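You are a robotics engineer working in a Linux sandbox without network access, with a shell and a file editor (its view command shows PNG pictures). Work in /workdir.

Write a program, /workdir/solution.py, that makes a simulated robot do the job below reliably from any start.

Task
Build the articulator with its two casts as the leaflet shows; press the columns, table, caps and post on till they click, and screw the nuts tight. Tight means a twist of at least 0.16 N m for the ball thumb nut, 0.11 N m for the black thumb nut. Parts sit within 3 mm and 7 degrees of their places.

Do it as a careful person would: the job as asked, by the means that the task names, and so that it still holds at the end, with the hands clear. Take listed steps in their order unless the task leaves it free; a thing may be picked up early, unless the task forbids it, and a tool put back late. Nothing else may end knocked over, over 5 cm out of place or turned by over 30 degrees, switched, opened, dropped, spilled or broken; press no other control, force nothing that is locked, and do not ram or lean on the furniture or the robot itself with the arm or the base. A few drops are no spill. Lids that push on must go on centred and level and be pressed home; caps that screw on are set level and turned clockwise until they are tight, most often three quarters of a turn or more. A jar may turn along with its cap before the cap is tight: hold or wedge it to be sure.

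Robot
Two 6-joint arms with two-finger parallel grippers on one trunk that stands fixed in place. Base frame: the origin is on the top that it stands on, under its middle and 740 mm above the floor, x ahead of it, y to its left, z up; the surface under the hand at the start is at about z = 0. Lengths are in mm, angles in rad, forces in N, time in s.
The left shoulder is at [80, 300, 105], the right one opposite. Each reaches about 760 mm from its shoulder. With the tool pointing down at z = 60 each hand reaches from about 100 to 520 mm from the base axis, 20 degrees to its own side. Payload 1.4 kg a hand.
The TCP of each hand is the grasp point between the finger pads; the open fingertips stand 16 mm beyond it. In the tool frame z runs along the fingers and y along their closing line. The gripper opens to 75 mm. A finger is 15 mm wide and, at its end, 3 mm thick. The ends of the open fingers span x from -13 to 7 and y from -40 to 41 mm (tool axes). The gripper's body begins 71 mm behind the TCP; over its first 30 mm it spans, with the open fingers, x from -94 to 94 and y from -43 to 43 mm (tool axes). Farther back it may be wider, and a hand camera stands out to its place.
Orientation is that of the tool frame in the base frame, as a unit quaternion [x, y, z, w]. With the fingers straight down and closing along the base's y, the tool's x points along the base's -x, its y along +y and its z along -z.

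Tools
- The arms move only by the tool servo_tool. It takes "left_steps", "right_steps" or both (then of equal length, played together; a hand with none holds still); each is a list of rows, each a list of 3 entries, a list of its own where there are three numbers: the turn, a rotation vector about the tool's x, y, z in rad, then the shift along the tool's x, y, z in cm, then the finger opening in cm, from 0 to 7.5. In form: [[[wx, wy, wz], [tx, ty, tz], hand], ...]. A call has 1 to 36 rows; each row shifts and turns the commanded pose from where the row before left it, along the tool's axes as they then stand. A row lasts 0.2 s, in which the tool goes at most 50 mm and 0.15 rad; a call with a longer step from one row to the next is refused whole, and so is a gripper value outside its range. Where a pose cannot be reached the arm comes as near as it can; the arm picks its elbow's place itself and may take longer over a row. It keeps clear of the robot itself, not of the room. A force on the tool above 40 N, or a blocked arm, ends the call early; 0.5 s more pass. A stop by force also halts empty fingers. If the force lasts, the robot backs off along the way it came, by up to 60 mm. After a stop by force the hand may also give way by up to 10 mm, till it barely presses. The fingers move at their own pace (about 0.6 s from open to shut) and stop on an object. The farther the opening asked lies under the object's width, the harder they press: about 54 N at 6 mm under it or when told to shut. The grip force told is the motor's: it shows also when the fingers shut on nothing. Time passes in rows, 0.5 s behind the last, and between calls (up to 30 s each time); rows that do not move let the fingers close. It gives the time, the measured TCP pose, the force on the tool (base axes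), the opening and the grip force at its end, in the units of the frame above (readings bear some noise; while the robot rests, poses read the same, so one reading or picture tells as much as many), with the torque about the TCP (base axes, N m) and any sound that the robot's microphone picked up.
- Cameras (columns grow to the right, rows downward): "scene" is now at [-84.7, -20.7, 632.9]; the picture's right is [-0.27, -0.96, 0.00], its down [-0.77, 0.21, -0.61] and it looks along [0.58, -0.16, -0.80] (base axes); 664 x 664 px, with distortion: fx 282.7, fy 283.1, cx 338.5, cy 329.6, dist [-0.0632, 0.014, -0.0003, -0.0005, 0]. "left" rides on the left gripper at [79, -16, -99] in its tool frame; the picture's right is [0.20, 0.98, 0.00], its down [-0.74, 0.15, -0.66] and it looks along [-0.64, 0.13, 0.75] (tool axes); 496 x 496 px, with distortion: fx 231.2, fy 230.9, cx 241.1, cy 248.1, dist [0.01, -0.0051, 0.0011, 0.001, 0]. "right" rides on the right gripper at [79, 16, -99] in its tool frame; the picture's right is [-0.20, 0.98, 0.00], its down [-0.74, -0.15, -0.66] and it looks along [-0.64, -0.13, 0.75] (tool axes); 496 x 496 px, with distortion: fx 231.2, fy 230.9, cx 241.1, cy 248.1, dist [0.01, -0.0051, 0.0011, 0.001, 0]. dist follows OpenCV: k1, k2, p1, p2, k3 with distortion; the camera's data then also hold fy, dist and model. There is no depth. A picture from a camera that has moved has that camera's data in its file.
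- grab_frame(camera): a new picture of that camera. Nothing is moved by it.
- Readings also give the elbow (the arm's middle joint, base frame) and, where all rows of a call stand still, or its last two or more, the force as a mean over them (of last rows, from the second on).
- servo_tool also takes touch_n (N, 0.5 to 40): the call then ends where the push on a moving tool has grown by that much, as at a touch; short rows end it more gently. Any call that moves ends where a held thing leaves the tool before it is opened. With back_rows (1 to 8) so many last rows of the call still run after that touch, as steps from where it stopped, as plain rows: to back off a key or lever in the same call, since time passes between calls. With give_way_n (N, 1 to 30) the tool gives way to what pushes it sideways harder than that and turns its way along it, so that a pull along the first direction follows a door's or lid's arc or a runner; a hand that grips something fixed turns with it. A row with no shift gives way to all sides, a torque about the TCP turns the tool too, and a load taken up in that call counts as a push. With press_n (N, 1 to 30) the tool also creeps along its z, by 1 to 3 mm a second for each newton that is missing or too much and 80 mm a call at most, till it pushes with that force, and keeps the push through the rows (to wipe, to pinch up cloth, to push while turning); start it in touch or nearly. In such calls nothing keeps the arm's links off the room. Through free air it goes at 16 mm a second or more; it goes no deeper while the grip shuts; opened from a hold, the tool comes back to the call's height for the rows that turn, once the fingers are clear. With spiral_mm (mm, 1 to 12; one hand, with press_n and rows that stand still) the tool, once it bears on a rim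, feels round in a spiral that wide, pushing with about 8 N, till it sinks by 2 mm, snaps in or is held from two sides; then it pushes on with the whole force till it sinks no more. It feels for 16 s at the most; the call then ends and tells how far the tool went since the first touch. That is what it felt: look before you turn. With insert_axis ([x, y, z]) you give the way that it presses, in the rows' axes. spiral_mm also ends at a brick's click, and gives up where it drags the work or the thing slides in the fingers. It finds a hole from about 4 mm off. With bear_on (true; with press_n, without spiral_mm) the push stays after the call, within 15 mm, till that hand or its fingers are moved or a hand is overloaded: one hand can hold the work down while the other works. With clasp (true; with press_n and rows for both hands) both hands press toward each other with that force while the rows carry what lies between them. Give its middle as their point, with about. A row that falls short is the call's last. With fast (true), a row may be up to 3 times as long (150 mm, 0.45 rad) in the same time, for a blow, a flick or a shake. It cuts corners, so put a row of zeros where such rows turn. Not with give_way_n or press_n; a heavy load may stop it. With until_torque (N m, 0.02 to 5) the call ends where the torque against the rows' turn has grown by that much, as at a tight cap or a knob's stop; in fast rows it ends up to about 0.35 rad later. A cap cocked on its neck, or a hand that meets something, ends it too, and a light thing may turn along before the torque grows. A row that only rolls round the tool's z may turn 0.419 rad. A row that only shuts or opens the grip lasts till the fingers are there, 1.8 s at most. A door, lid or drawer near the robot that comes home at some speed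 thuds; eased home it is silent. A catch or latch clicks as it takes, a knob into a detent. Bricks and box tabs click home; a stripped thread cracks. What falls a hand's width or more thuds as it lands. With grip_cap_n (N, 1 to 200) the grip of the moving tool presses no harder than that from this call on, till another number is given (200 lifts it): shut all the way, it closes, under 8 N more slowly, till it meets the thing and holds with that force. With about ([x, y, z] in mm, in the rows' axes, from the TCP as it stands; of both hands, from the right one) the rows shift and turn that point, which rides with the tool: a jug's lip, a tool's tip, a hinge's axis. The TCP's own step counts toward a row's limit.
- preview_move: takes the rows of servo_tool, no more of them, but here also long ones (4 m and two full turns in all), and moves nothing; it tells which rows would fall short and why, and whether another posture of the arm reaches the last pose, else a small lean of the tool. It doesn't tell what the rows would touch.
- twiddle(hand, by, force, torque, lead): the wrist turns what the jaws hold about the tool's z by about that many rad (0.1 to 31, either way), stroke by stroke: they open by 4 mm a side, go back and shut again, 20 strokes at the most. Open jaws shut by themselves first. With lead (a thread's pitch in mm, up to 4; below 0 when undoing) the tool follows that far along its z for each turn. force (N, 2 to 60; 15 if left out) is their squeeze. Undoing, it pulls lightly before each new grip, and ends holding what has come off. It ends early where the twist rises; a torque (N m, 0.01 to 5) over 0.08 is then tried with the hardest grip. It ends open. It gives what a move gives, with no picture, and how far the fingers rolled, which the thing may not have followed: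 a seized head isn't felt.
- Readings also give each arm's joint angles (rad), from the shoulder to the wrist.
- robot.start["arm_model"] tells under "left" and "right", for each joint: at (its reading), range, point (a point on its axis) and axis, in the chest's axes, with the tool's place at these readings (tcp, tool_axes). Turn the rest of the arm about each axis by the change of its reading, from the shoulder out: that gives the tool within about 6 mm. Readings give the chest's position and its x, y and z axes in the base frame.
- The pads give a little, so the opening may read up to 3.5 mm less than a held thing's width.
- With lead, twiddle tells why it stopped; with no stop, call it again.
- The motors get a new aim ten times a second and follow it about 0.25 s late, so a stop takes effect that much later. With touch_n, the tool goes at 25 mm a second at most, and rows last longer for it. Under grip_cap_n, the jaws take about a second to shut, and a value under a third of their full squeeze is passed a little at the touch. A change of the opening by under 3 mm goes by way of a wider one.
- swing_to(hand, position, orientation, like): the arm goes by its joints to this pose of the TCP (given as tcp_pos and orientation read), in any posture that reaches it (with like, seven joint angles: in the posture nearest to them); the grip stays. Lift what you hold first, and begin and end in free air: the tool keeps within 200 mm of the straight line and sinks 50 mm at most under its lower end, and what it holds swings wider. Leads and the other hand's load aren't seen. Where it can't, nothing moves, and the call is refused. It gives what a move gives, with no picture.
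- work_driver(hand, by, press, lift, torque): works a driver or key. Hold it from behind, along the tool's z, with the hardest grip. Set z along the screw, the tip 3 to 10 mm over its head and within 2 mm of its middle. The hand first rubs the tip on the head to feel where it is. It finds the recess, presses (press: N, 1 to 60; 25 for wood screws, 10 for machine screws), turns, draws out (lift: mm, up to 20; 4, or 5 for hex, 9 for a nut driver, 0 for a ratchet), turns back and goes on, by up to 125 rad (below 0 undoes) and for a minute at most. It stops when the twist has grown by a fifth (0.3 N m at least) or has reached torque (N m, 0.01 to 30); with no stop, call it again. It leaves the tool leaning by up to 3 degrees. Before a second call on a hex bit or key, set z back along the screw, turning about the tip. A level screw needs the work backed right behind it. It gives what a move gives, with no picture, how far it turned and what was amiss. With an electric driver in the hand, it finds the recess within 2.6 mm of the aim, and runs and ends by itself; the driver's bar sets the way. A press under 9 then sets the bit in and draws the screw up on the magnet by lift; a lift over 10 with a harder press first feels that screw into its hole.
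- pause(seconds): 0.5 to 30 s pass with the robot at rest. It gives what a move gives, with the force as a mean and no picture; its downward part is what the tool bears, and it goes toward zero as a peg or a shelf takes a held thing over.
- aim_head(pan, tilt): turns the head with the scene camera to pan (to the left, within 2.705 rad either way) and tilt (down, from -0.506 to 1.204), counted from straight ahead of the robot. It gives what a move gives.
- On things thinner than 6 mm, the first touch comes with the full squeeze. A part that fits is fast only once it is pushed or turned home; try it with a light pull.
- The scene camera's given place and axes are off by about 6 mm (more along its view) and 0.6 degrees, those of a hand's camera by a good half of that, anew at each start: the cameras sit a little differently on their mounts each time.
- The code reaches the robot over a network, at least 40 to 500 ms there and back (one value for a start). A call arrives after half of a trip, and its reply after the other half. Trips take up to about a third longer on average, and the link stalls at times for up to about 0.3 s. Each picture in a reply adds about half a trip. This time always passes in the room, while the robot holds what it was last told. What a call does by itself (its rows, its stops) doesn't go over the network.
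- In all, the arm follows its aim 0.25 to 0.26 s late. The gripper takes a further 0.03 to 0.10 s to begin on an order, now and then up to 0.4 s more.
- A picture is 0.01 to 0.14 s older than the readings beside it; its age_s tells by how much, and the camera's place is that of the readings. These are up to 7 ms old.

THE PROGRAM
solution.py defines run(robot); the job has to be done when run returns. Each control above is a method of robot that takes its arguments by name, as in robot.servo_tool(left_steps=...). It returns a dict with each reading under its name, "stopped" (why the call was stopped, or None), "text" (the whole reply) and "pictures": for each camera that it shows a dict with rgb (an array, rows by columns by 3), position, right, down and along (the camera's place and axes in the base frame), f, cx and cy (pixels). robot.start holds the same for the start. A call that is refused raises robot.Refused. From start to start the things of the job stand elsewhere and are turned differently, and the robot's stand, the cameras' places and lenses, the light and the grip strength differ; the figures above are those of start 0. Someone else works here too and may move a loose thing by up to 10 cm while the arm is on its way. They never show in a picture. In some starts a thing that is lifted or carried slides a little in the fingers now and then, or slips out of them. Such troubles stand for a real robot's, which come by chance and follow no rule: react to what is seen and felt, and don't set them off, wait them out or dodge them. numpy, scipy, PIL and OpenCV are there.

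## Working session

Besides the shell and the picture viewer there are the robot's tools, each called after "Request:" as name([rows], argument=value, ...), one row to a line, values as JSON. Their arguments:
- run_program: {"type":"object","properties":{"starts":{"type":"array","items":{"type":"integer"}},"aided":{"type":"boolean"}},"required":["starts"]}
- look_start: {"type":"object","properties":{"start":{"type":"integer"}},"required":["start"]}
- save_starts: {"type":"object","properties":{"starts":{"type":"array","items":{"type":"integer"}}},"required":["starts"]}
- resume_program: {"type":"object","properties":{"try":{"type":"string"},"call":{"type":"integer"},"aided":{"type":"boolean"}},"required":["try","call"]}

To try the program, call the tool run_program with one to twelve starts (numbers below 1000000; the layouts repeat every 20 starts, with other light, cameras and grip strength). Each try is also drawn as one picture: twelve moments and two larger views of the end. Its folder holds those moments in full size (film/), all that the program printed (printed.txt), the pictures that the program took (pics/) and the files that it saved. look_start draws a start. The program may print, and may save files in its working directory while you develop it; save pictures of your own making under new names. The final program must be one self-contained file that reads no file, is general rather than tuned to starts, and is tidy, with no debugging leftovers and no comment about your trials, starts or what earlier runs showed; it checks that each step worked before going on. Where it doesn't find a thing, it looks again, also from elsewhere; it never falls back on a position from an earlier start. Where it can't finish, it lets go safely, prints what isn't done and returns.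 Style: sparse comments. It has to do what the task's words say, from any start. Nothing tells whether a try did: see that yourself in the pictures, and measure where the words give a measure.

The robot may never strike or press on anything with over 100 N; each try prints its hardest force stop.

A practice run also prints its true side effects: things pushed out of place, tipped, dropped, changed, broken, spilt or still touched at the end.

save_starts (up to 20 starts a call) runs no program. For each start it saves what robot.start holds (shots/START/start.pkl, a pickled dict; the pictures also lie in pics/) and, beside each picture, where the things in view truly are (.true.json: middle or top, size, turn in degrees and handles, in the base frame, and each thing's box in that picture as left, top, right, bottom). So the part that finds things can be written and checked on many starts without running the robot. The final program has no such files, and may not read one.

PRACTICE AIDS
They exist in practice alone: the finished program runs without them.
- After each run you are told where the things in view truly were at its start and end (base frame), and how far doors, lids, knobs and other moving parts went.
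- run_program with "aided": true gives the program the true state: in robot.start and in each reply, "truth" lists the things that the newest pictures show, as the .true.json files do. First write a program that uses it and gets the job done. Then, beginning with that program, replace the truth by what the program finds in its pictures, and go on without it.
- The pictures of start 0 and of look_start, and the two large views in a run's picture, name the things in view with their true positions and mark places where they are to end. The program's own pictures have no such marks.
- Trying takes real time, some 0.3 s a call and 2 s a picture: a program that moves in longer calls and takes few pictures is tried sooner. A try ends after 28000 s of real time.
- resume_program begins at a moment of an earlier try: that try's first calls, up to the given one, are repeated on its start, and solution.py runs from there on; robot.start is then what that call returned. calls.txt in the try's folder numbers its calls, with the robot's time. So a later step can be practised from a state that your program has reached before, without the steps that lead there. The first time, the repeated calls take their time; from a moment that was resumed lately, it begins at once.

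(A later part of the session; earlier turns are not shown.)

View /workdir/pics/a.png

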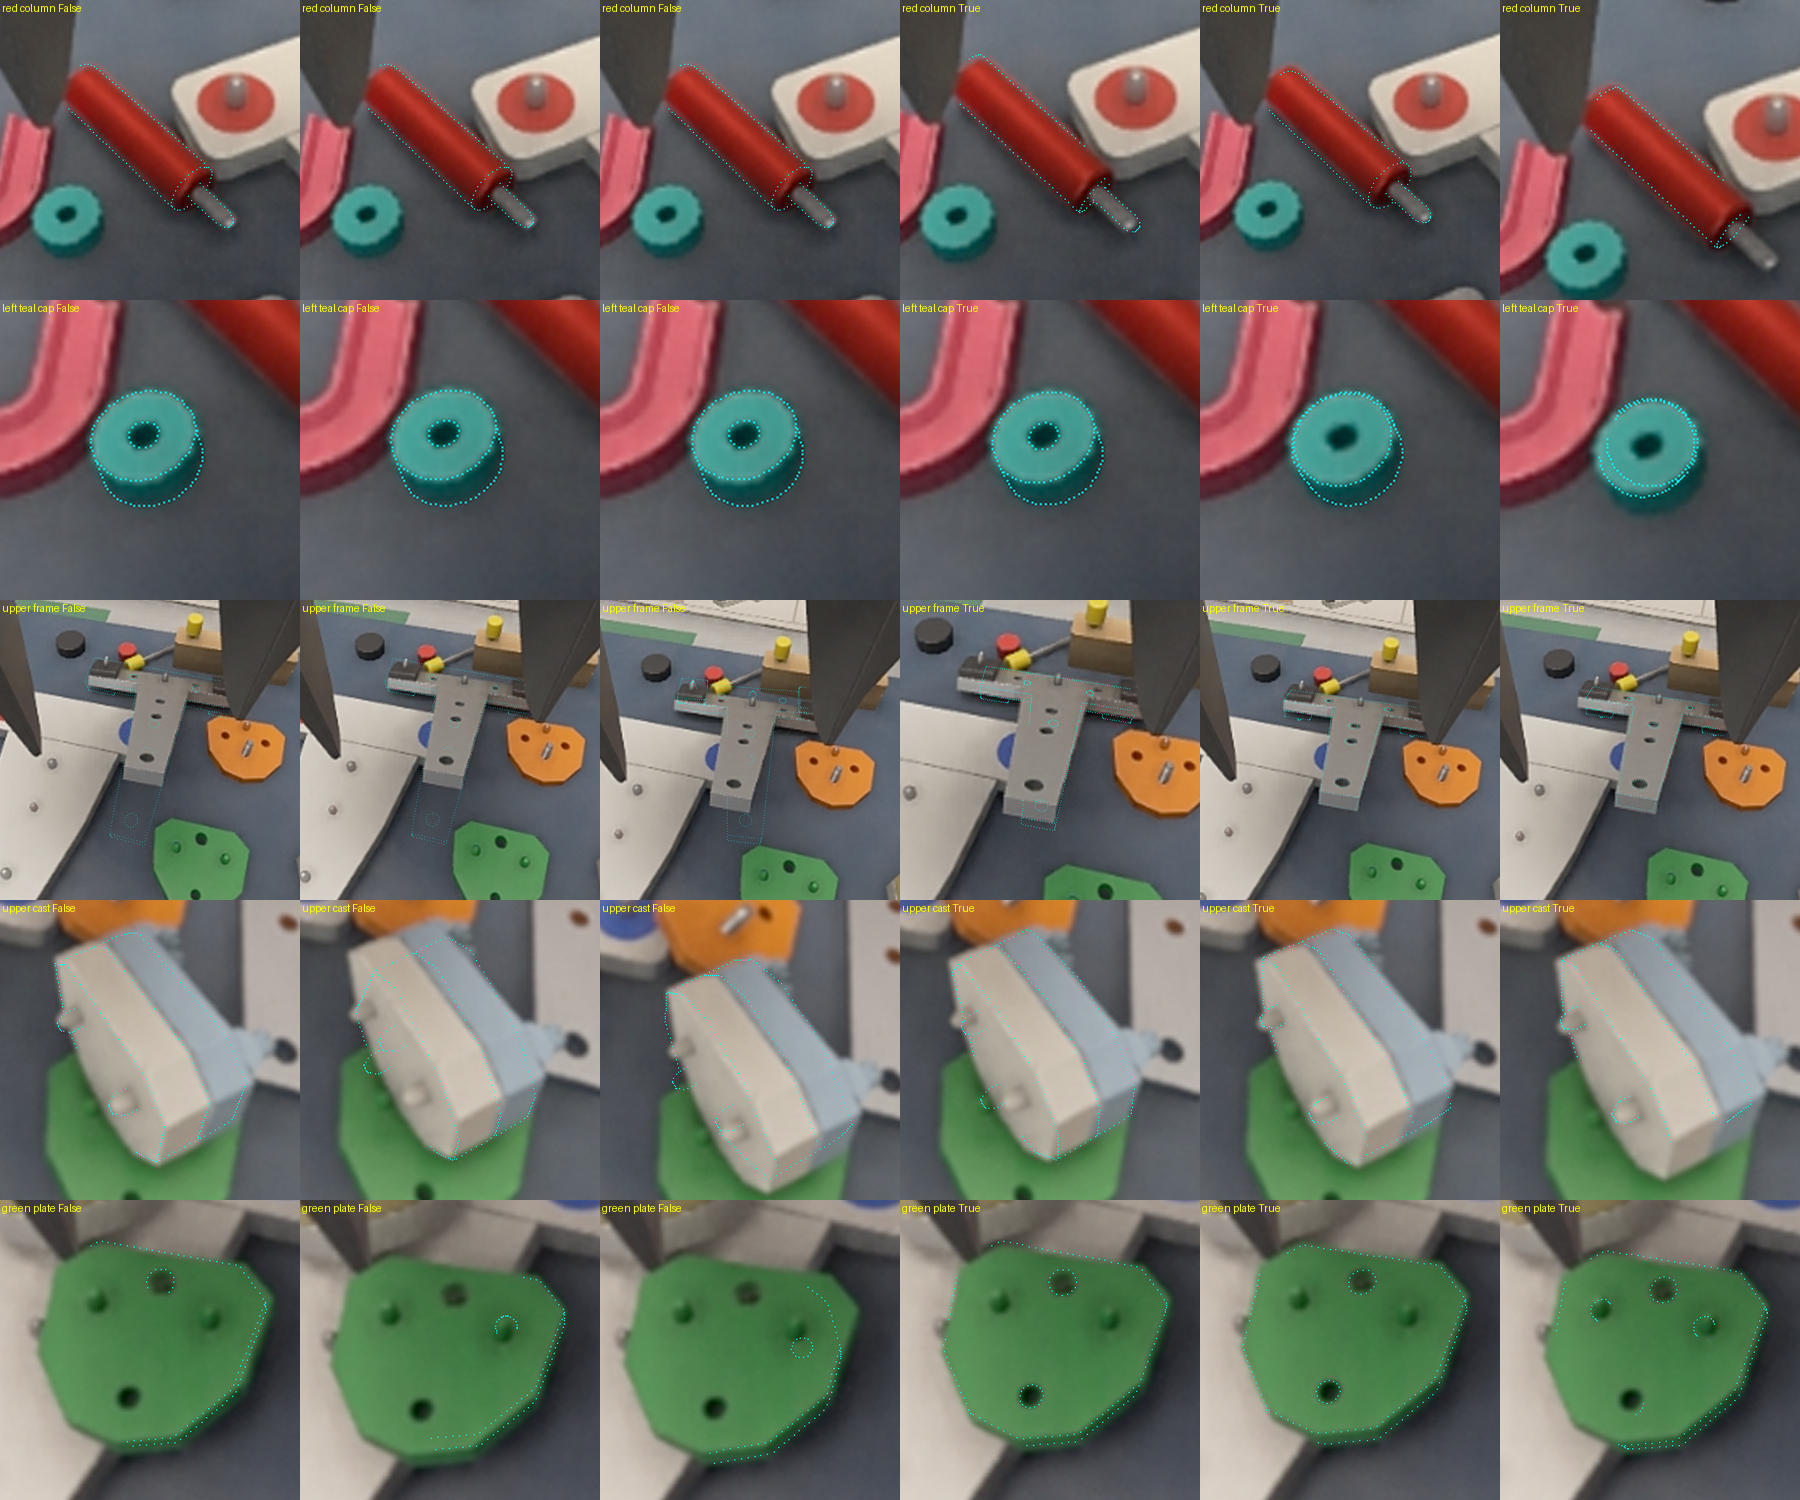

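```bash
cd /workdir; ls; ls src dev; wc -l src/*.py; ls runs | tail -30
```

```text
dev
pics
runs
shots
solution.py
src
start0
dev:
C.pkl
C2.pkl
V.pkl
X.npy
ba.py
ba2.py
base0.py
build.py
c12.pkl
cam.py
col.pkl
dims.json
ed.py
fing.py
fing2.py
fr.py
fr2.py
k0.py
k1.py
k2.py
k3.py
lg.sh
lib.py
m1.py
m2.py
m3.py
m4.py
m5.py
m6.py
models.py
ortho.py
ov.py
rect.py
sheet.py
sim.py
t1.py
t10.py
t11.py
t12.py
t13.py
t2.py
t3.py
t4.py
t5.py
t6.py
t7.py
t8.py
t9.py
u1.py
u2.py
wrap.py
x0.npy
zoom.py

src:
a_geom.py
b_arm.py
c_cam.py
d_parts.py
e_world.py
f_view.py
g_hunt.py
h_arms.py
i_plan.py
j_eyes.py
k_job.py
  308 src/a_geom.py
   57 src/b_arm.py
  105 src/c_cam.py
  176 src/d_parts.py
  191 src/e_world.py
  202 src/f_view.py
  117 src/g_hunt.py
  185 src/h_arms.py
   99 src/i_plan.py
  121 src/j_eyes.py
  283 src/k_job.py
 1844 total
009_start3
010_start0
010_start3
011_start3
012_start0
012_start1
012_start2
012_start5
012_start6
012_start8
013_start0
013_start1
013_start2
013_start5
013_start6
013_start8
014_start3
014_start4
015_start10
015_start11
015_start12
015_start13
015_start14
015_start15
015_start16
015_start17
015_start18
015_start19
015_start8
015_start9
```

```bash
cd /workdir; cat src/a_geom.py src/b_arm.py src/c_cam.py
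```

```text
"""Builds the dental articulator of the leaflet.

Every part has a small solid model. The models' edges are fitted to the pictures in one Kalman
filter that also learns how far the arms and cameras lie from their readings.
Lengths are in mm. A part's frame has z up from its foot and x toward the articulator's hinge.
"""
import re
from collections import Counter, namedtuple
from functools import cached_property, lru_cache
from itertools import product

import cv2
import numpy as np
from scipy.spatial import ConvexHull
from scipy.spatial.transform import Rotation

HANDS = ('left', 'right')
UP = np.array([0., 0., 1.])


# ---------------------------------------------------------------- rigid motions

def rot(vector):
    return cv2.Rodrigues(np.asarray(vector, float))[0]


def rotvec(matrix):
    return cv2.Rodrigues(matrix[:3, :3])[0].ravel()


def cross(a, b):
    return a[..., [1, 2, 0]] * b[..., [2, 0, 1]] - a[..., [2, 0, 1]] * b[..., [1, 2, 0]]


def pose(position=(0, 0, 0), matrix=None):
    T = np.eye(4)
    T[:3, 3] = position
    if matrix is not None:
        T[:3, :3] = matrix
    return T


def flat(x=0., y=0., z=0., yaw=0.):
    return pose((x, y, z), rot(UP * yaw))


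def inv(T):
    return pose(-T[:3, :3].T @ T[:3, 3], T[:3, :3].T)


def carry(T, points):
    return np.asarray(points, float) @ T[:3, :3].T + T[:3, 3]


def nudge(T, step):
    """T shifted by step[:3] and turned about its own origin by step[3:], both in outer axes."""
    return pose(T[:3, 3] + step[:3], rot(step[3:]) @ T[:3, :3])


def between(A, B):
    """The step that nudges A to B."""
    return np.concatenate([B[:3, 3] - A[:3, 3], rotvec(B[:3, :3] @ A[:3, :3].T)])


def skew(v):
    return np.array([[0, -v[2], v[1]], [v[2], 0, -v[0]], [-v[1], v[0], 0]])


def lever(offset):
    """Maps a step of a body about one point to the same step about a point at this offset."""
    A = np.eye(6)
    A[:3, 3:] = -skew(offset)
    return A


def turned(matrix):
    A = np.zeros((6, 6))
    A[:3, :3] = A[3:, 3:] = matrix[:3, :3]
    return A


def unit(v):
    return v / np.maximum(np.linalg.norm(v, axis=-1, keepdims=True), 1e-9)


def norm(v):
    return float(np.dot(v, v)) ** .5


def angle(a, b):
    return np.arccos(np.clip(a @ b, -1, 1))


def toward(a, b, turn=None):
    """The rotation that takes the direction a to b, or only so far toward it."""
    return rot(unit(cross(a, b) + (0, 1e-7, 0)) * (angle(a, b) if turn is None else turn))


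def yaw_of(T):
    return np.arctan2(T[1, 0], T[0, 0])


def tilt_of(T):
    return angle(T[:3, 2], UP)


def heading(vector):
    return np.arctan2(vector[1], vector[0])


def wrap(turn):
    return (turn + np.pi) % (2 * np.pi) - np.pi


# ---------------------------------------------------------------- solid models

def circle(radius, x=0., y=0., n=32):
    a = np.arange(n) * 2 * np.pi / n
    return np.c_[x + radius * np.cos(a), y + radius * np.sin(a)]


def rounded(x0, x1, y0, y1, radius):
    corners = ((x1, y1, -1, -1), (x0, y1, 1, -1), (x0, y0, 1, 1), (x1, y0, -1, 1))
    return np.array([(x + radius * (i + np.cos(a)), y + radius * (j + np.sin(a)))
                     for k, (x, y, i, j) in enumerate(corners)
                     for a in (k + np.linspace(0, 1, 5)) * np.pi / 2])


def mirrored(half):
    """A counter-clockwise outline from its left half, listed from the rear to the front."""
    return np.array(list(half) + [(x, -y) for x, y in half[::-1] if y], float)


def box(x0, x1, y0, y1, z0, z1):
    return np.array(list(product((x0, x1), (y0, y1), (z0, z1))), float)


def thinned(points, cell):
    return np.unique(np.floor(points / cell), axis=0, return_index=True)[1]


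Solid = namedtuple('Solid', 'planes middle radius colour hull pad')


class Shape:
    """Convex solids, and sample points on every edge that a picture could show."""

    def __init__(self, spacing=2.):
        self.spacing, self.solids, self.rows = spacing, [], [np.empty((0, 13))]

    def hull(self, points, colour='black', pad=0.):
        """A convex solid; pad is the room that it wants around it."""
        hull = ConvexHull(points)
        middle = (hull.min_bound + hull.max_bound) / 2
        self.solids.append(Solid(np.unique(np.round(hull.equations, 5), axis=0), middle,
                                 np.linalg.norm(hull.points - middle, axis=1).max(), colour, hull, pad))
        return self

    def edges(self, a, b, n1, n2, sharp):
        """Edges from a to b between faces n1 and n2; blunt ones show only on the outline."""
        a, b, n1, n2 = np.broadcast_arrays(*map(np.atleast_2d, (a, b, n1, n2)))
        length = np.linalg.norm(b - a, axis=1)
        count = np.ceil(length / self.spacing).astype(int)
        i = np.repeat(np.arange(len(a)), count)
        share = (np.arange(len(i)) - (np.cumsum(count) - count)[i] + 0.5) / count[i]
        self.rows.append(np.c_[a[i] + (b - a)[i] * share[:, None], ((b - a) / count[:, None])[i],
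                               n1[i], n2[i], np.broadcast_to(sharp, len(a))[i]])
        return self

    def loft(self, levels, colour, rims=None):
        """A solid through outlines [(z, polygon)]; rims lists the outlines that show as edges."""
        V = np.array([np.c_[p, np.full(len(p), z)] for z, p in levels])
        ahead = np.roll(V, -1, axis=1)
        faces = unit(cross(ahead[:-1] - V[:-1] + ahead[1:] - V[1:], V[1:] - V[:-1]))
        ends = np.broadcast_to(UP, (1,) + V.shape[1:])
        stack = np.concatenate([-ends, faces, ends])
        for k in range(len(V)):
            if rims is None or k in rims:
                self.edges(V[k], ahead[k], stack[k], stack[k + 1], True)
            elif 0 < k < len(V) - 1 or k == len(V) - 1:
                self.edges(V[k], ahead[k], stack[k], stack[k + 1], False)
        for k, side in enumerate(faces):
            self.edges(V[k], V[k + 1], np.roll(side, 1, axis=0), side, False)
        return self.hull(V.reshape(-1, 3), colour)

    def prism(self, outline, z0, z1, colour, rims=None):
        return self.loft([(z0, outline), (z1, outline)], colour, rims)

    def lathe(self, profile, colour, x=0., y=0., rims=None):
        n = 32 if max(r for r, _ in profile) > 5 else 16
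        return self.loft([(z, circle(r, x, y, n)) for r, z in profile], colour, rims)

    def rod(self, radius, z0, z1, colour, x=0., y=0., rims=None):
        return self.lathe([(radius, z0), (radius, z1)], colour, x, y, rims)

    def peg(self, radius, z0, z1, x=0., y=0., colour='steel', nose=3.):
        return self.lathe([(radius, z0), (radius, z1 - nose), (radius * .5, z1)], colour, x, y, rims=())

    def hole(self, radius, heights, x=0., y=0.):
        """Circles on upper faces, or at z = 0 on the underside."""
        for z in heights:
            rim = circle(radius, x, y, 16 if radius < 6 else 40)
            rim, normal = np.c_[rim, np.full(len(rim), z)], UP if z else -UP
            self.edges(rim, np.roll(rim, -1, axis=0), normal, normal, True)
        return self

    def done(self):
        rows = np.concatenate(self.rows)
        self.point, self.step, self.n1, self.n2 = (rows[:, i:i + 3] for i in (0, 3, 6, 9))
        self.sharp = rows[:, 12] > 0
        self.corners = np.concatenate([s.hull.points for s in self.solids])
        self.low, self.high = self.corners.min(0), self.corners.max(0)
        self.middle, self.colours = (self.low + self.high) / 2, sorted({s.colour for s in self.solids})
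        self.radius = np.linalg.norm(self.corners - self.middle, axis=1).max()
        return self

    @cached_property
    def skin(self):
        """Points all over the surface, their normals and their colours."""
        found, chance = [], np.random.default_rng(0)
        for k, solid in enumerate(self.solids):
            a, b, c = solid.hull.points[solid.hull.simplices].transpose(1, 0, 2)
            area = np.linalg.norm(cross(b - a, c - a), axis=1) / 2
            i = chance.choice(len(area), int(area.sum() / self.spacing ** 2) + 8, p=area / area.sum())
            u, v, w = chance.dirichlet(np.ones(3), len(i)).T[..., None]
            found.append(np.c_[u * a[i] + v * b[i] + w * c[i], solid.hull.equations[i, :3], np.full(len(i), k)])
        found = np.concatenate(found)
        for solid in self.solids:
            found = found[((found[:, :3] + .3 * found[:, 3:6]) @ solid.planes[:, :3].T + solid.planes[:, 3]).max(1) > 0]
        found = found[thinned(found[:, :3], 2 * self.spacing)]
        return found[:, :3], found[:, 3:6], np.array([s.colour for s in self.solids])[found[:, 6].astype(int)]

    @cached_property
    def colour(self):
        """The colour that shows most from above."""
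        colours, counts = np.unique(self.skin[2][self.skin[1][:, 2] > -.5], return_counts=True)
        return colours[counts.argmax()]

    @cached_property
    def outermost(self):
        return self.corners[ConvexHull(self.corners).vertices]

    @cached_property
    def cloud(self):
        points = np.r_[self.corners, self.point, self.skin[0]]
        return points[thinned(points, 2 * self.spacing)]

    @cached_property
    def centre(self):
        """The centre of mass."""
        corners = np.concatenate([np.insert(s.hull.points[s.hull.simplices], 0, s.hull.points.mean(0), axis=1) for s in self.solids])
        return np.average(corners.mean(1), axis=0, weights=abs(np.linalg.det(corners[:, 1:] - corners[:, :1])))

    @cached_property
    def footings(self):
        """The upward directions, in the shape's frame, in which it can rest on level ground."""
        planes = np.unique(np.round(ConvexHull(self.corners).equations, 4), axis=0)
        height = -planes[:, :3] @ self.centre - planes[:, 3]
        feet = self.centre + height[:, None] * planes[:, :3]
        return -unit(planes[((feet @ planes[:, :3].T + planes[:, 3]).max(1) < .02) & (height < 40), :3])

    def settle(self, up):
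        """The footing to which the shape tips when it is let go with this direction upward."""
        arms = self.corners - self.centre
        for _ in range(60):
            foot = arms[(arms @ up).argmin()]
            up = unit(up + .04 * unit(foot - (foot @ up) * up))
        return self.footings[(self.footings @ up).argmax()]

    def lying(self, matrix):
        """The pose with these axes in which the shape touches z = 0 with its middle over the origin."""
        return pose(-(matrix @ self.middle) * (1, 1, 0) - (self.corners @ matrix[2]).min() * UP, matrix)

    def showing(self, eye):
        """Indices of the samples that lie on an edge as seen from eye."""
        view = unit(eye - self.point)
        a, b = (self.n1 * view).sum(1), (self.n2 * view).sum(1)
        return np.flatnonzero((a * b < 0) | (self.sharp & (a > .1) & (b > .1)))

    def hides(self, eye, points, margin=-0.25):
        """Which of the points the shape hides from eye."""
        hidden = np.zeros(len(points), bool)
        ray = points - eye
        way = unit(ray)

        def near(index, middle, radius):
            along = way[index] @ (middle - eye)
            return index[(middle - eye) @ (middle - eye) - along ** 2 < (radius + max(margin, 0)) ** 2]

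        close = near(np.arange(len(points)), self.middle, self.radius)
        for planes, middle, radius, *_ in self.solids if len(close) else ():
            i = near(close, middle, radius)
            if len(i):
                rate = ray[i] @ planes[:, :3].T
                t = (margin - planes[:, :3] @ eye - planes[:, 3]) / np.where(abs(rate) < 1e-9, 1e-9, rate)
                enter = np.where(rate < -1e-9, t, 0).max(1)
                hidden[i] |= (enter > 0) & (enter < np.where(rate >= -1e-9, t, 1).min(1, initial=1))
        return hidden

    def distance(self, points, reach=25.):
        """A lower bound of the points' least distance from the padded shape."""
        least = reach
        points = points[((points > self.low - reach - 10) & (points < self.high + reach + 10)).all(1)]
        for solid in self.solids if len(points) else ():
            near = points[((points - solid.middle) ** 2).sum(1) < (solid.radius + solid.pad + max(least, 0)) ** 2]
            if len(near):
                least = min(least, (near @ solid.planes[:, :3].T + solid.planes[:, 3]).max(1).min() - solid.pad)
        return least

# ---------------------------------------------------------------- arm kinematics

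class Chain:
    """The six turning joints of one arm."""
    JOINTS = [0, 1, 3, 4, 5, 6]
    MASSES = np.array([1.4, 1., .8, .8]) * (np.arange(6)[:, None] <= (1, 2, 3, 5))

    def __init__(self, model, chest):
        self.at, self.range, self.point, axis = (np.array(model[k], float)[self.JOINTS]
                                                 for k in ('at', 'range', 'point', 'axis'))
        self.axis, self.point = unit(axis), self.point + chest
        u, _, v = np.linalg.svd(np.array(model['tool_axes'], float).T)
        self.tool = pose(np.array(model['tcp']) + chest, u @ v)
        self.twist = np.zeros((6, 4, 4))
        self.twist[:, :3, :3], self.twist[:, :3, 3] = [skew(a) for a in self.axis], cross(self.point, self.axis)

    def forward(self, q):
        """The tool's pose, its Jacobian, and a point on each joint's axis."""
        turn = (q - self.at)[:, None, None]
        links = np.eye(4) + np.sin(turn) * self.twist + (1 - np.cos(turn)) * (self.twist @ self.twist)
        for i in range(1, 6):
            links[i] = links[i - 1] @ links[i]
        axes = (links[:, :3, :3] @ self.axis[:, :, None])[..., 0]
        points = (links[:, :3, :3] @ self.point[:, :, None])[..., 0] + links[:, :3, 3]
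        T = links[5] @ self.tool
        return T, np.concatenate([cross(axes, T[:3, 3] - points).T, axes.T]), points

    def solve(self, T, q=None):
        """Joint angles for the pose, or None where the arm is too short."""
        if q is None:
            q = np.array([0, .3, 1.6, 1., np.pi / 2, 0])
            out = carry(T, (-43, 0, -167)) - self.point[0]
            q[0] = np.arctan2(out[1], out[0]) * self.axis[0, 2]
            now, J, _ = self.forward(q)
            x = T[:3, 0] - J[3:, 5] * (J[3:, 5] @ T[:3, 0])
            q[5] = np.arctan2(cross(now[:3, 0], x) @ J[3:, 5], now[:3, 0] @ x)
        for _ in range(16):
            now, J, _ = self.forward(q)
            error = between(now, T)
            if norm(error[:3]) < .02 and norm(error[3:]) < 1e-4:
                return q if q[2] > .3 else None
            step = np.linalg.solve(J + 1e-6 * np.eye(6), error)
            if q[2] < .1:
                break
            q = q + step * min(1, .5 / abs(step).max())
        return None

    def room(self, q):
        """How far the joints are from their ends."""
        return -1. if q is None else min((q - self.range[:, 0]).min(), (self.range[:, 1] - q).min())

    def weight(self, q):
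        """Roughly the torque of gravity on each joint, in N m."""
        T, J, points = self.forward(q)
        centres = np.array([(points[1] + points[2]) / 2, (points[2] + points[3]) / 2, points[4], carry(T, (-43, 0, -90))])
        return (cross(self.MASSES @ centres - self.MASSES.sum(1)[:, None] * points, UP) * J[3:].T).sum(1) * -.0098

# ---------------------------------------------------------------- pictures

# Redness and yellowness with their spreads, and the range of brightness, in the light that makes the board BOARD_COLOUR.
TINTS = {'black': (1, -1.5, 2.2, 3, 0, 62), 'blue': (-10, -40, 5, 11, 10, 110), 'board': (-3, -9, 2.2, 3, 35, 110),
         'brass': (6, 17, 4, 8, 18, 170), 'green': (-24, 8, 7, 4.5, 20, 170), 'orange': (20, 25, 6, 7, 35, 180),
         'pink': (27, 7, 7, 4.5, 25, 160), 'red': (37, 18, 11, 6.5, 10, 140), 'sand': (4, 12, 2.5, 4, 55, 200),
         'sky': (-3, -6, 3, 5, 30, 180), 'steel': (0, -2.5, 3, 3.5, 45, 300), 'teal': (-25, -15, 8, 4.5, 25, 180),
         'white': (0, -1, 2.5, 3.5, 62, 300), 'wood': (7.5, 11, 2.2, 3.5, 40, 150), 'yellow': (6, 31, 4, 8, 50, 190)}
BOARD_COLOUR = np.array([62., 70., 88.])


class Picture:
    """One camera frame with its lens, and the edge measures that the fitting needs."""
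    BINS = 8

    def __init__(self, data):
        self.rgb = np.asarray(data['rgb'])
        self.size = self.rgb.shape[0]
        self.focal = np.array([data['f'], data.get('fy', data['f'])], np.float32)
        self.centre = np.array([data['cx'], data['cy']], np.float32)
        self.dist = np.array(data.get('dist', np.zeros(5)), np.float32)
        u, _, v = np.linalg.svd(np.array([data['right'], data['down'], data['along']], float).T)
        self.told = pose(data['position'], u @ v)
        self.image = cv2.GaussianBlur(self.rgb.astype(np.float32), (0, 0), 0.6)
        self.balance(np.array([128, 130, 134]) / np.median(self.image[::4, ::4].reshape(-1, 3), axis=0))

    def project(self, local):
        x, y = np.moveaxis(local[..., :2] / np.maximum(local[..., 2:], 1.), -1, 0)
        k1, k2, p1, p2, _ = self.dist
        r2 = np.minimum(x * x + y * y, 4.)
        gain = 1 + r2 * (k1 + k2 * r2)
        return np.stack([x * gain + 2 * p1 * x * y + p2 * (r2 + 2 * x * x),
                         y * gain + p1 * (r2 + 2 * y * y) + 2 * p2 * x * y], -1) * self.focal + self.centre

    def inside(self, pixels, border=5):
        return ((pixels > border) & (pixels < self.size - 1 - border)).all(-1)

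    def sample(self, pixels, how=cv2.INTER_LINEAR):
        grid = np.asarray(pixels, np.float32)
        grid = grid.reshape(len(grid), -1, 2)
        out = [cv2.remap(self.image, g, None, how, borderMode=cv2.BORDER_REPLICATE)
               for g in np.array_split(grid, len(grid) // 30000 + 1)]
        return np.concatenate(out).reshape(np.shape(pixels)[:-1] + (3,))

    def cells(self, pixels):
        u, v = np.moveaxis(np.clip(pixels + .5, 0, self.size - 1).astype(np.int32), -1, 0)
        return v * self.size + u

    def balance(self, gain):
        r, g, b = (self.image * gain.astype(np.float32)).reshape(-1, 3).T
        total = r + g + b
        self.hues, self.maps = (100 * (r - g) / (total + 30), 50 * (r + g - 2 * b) / (total + 30), total / 3), {}

    def tint(self, colour):
        """How well every pixel fits a colour (0 to 1)."""
        if colour not in self.maps:
            (a, b, light), (a0, b0, da, db, dark, bright) = self.hues, TINTS[colour]
            off = ((a - a0) / da) ** 2 + ((b - b0) / db) ** 2 + (np.maximum(np.maximum(dark - light, light - bright), 0) / 8) ** 2
            self.maps[colour] = 1 / (1 + (off / 3) ** 2)
        return self.maps[colour]

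    def tint_score(self, pixels, colours):
        cells = self.cells(pixels)
        return sum(self.tint(c)[cells[..., colours == c]].sum(-1) for c in set(colours)) / max(len(colours), 1)

    def edge_score(self, pixels, normals, weights, blur):
        bins = np.rint(np.arctan2(normals[..., 1], normals[..., 0]) / np.pi * self.BINS).astype(np.int32) % self.BINS
        return self.edge_map(blur).ravel()[bins * self.size ** 2 + self.cells(pixels)] @ (weights / weights.sum())

    def edge_map(self, blur):
        """For each edge direction, how much every pixel looks like such an edge (0 to 1)."""
        if blur not in self.maps:
            gx, gy = (cv2.Sobel(self.image, cv2.CV_32F, *d, scale=1 / 8) for d in ((1, 0), (0, 1)))
            xx, xy, yy = (gx * gx).sum(2), (gx * gy).sum(2), (gy * gy).sum(2)
            size = np.sqrt(xx + yy)
            around = cv2.dilate(size, np.ones((3, 3)))
            strength = size / (around + 4) * (size / (around + 1e-3)) ** 2
            way = np.arctan2(2 * xy, xx - yy)
            layers = [strength * np.maximum(np.cos(way - k * 2 * np.pi / self.BINS), 0) ** 2
                      for k in range(self.BINS)]
            grow = np.ones((2 * int(blur // 2) + 1,) * 2)
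            self.maps[blur] = np.array([cv2.GaussianBlur(cv2.dilate(m.astype(np.float32), grow), (0, 0), .7 * blur)
                                        for m in layers])
        return self.maps[blur]

    def find_edges(self, pixels, normals, reach):
        """Offset along each normal to the likeliest edge, its strength and its step in brightness."""
        offsets = np.arange(-reach - 1, reach + 1.01, 0.5)
        along = normals[:, ::-1] * (1, -1)
        line = pixels[:, None] + offsets[None, :, None] * normals[:, None]
        profile = sum(self.sample(line + s * along[:, None], cv2.INTER_CUBIC) for s in (-.7, .7)) / 2
        slope = profile[:, 2:] - profile[:, :-2]
        size = np.linalg.norm(slope, axis=2)
        mid, before, after = size[:, 1:-1], size[:, :-2], size[:, 2:]
        offsets = offsets[2:-2]
        peak = np.where((mid >= before) & (mid > after), mid, 0)
        k = (np.sqrt(peak) * np.exp(-.5 * (offsets / (.6 * reach)) ** 2)).argmax(1)
        i = np.arange(len(k))
        bend = np.minimum(before[i, k] + after[i, k] - 2 * mid[i, k], -1e-6)
        offset = offsets[k] + np.clip(.25 * (before[i, k] - after[i, k]) / bend, -.25, .25)
        near, far = profile[i, np.maximum(k - 1, 0)], profile[i, np.minimum(k + 5, profile.shape[1] - 1)]
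        contrast = (far - near).sum(1) / ((far + near).sum(1) + 1)
        return offset, peak[i, k], contrast
```

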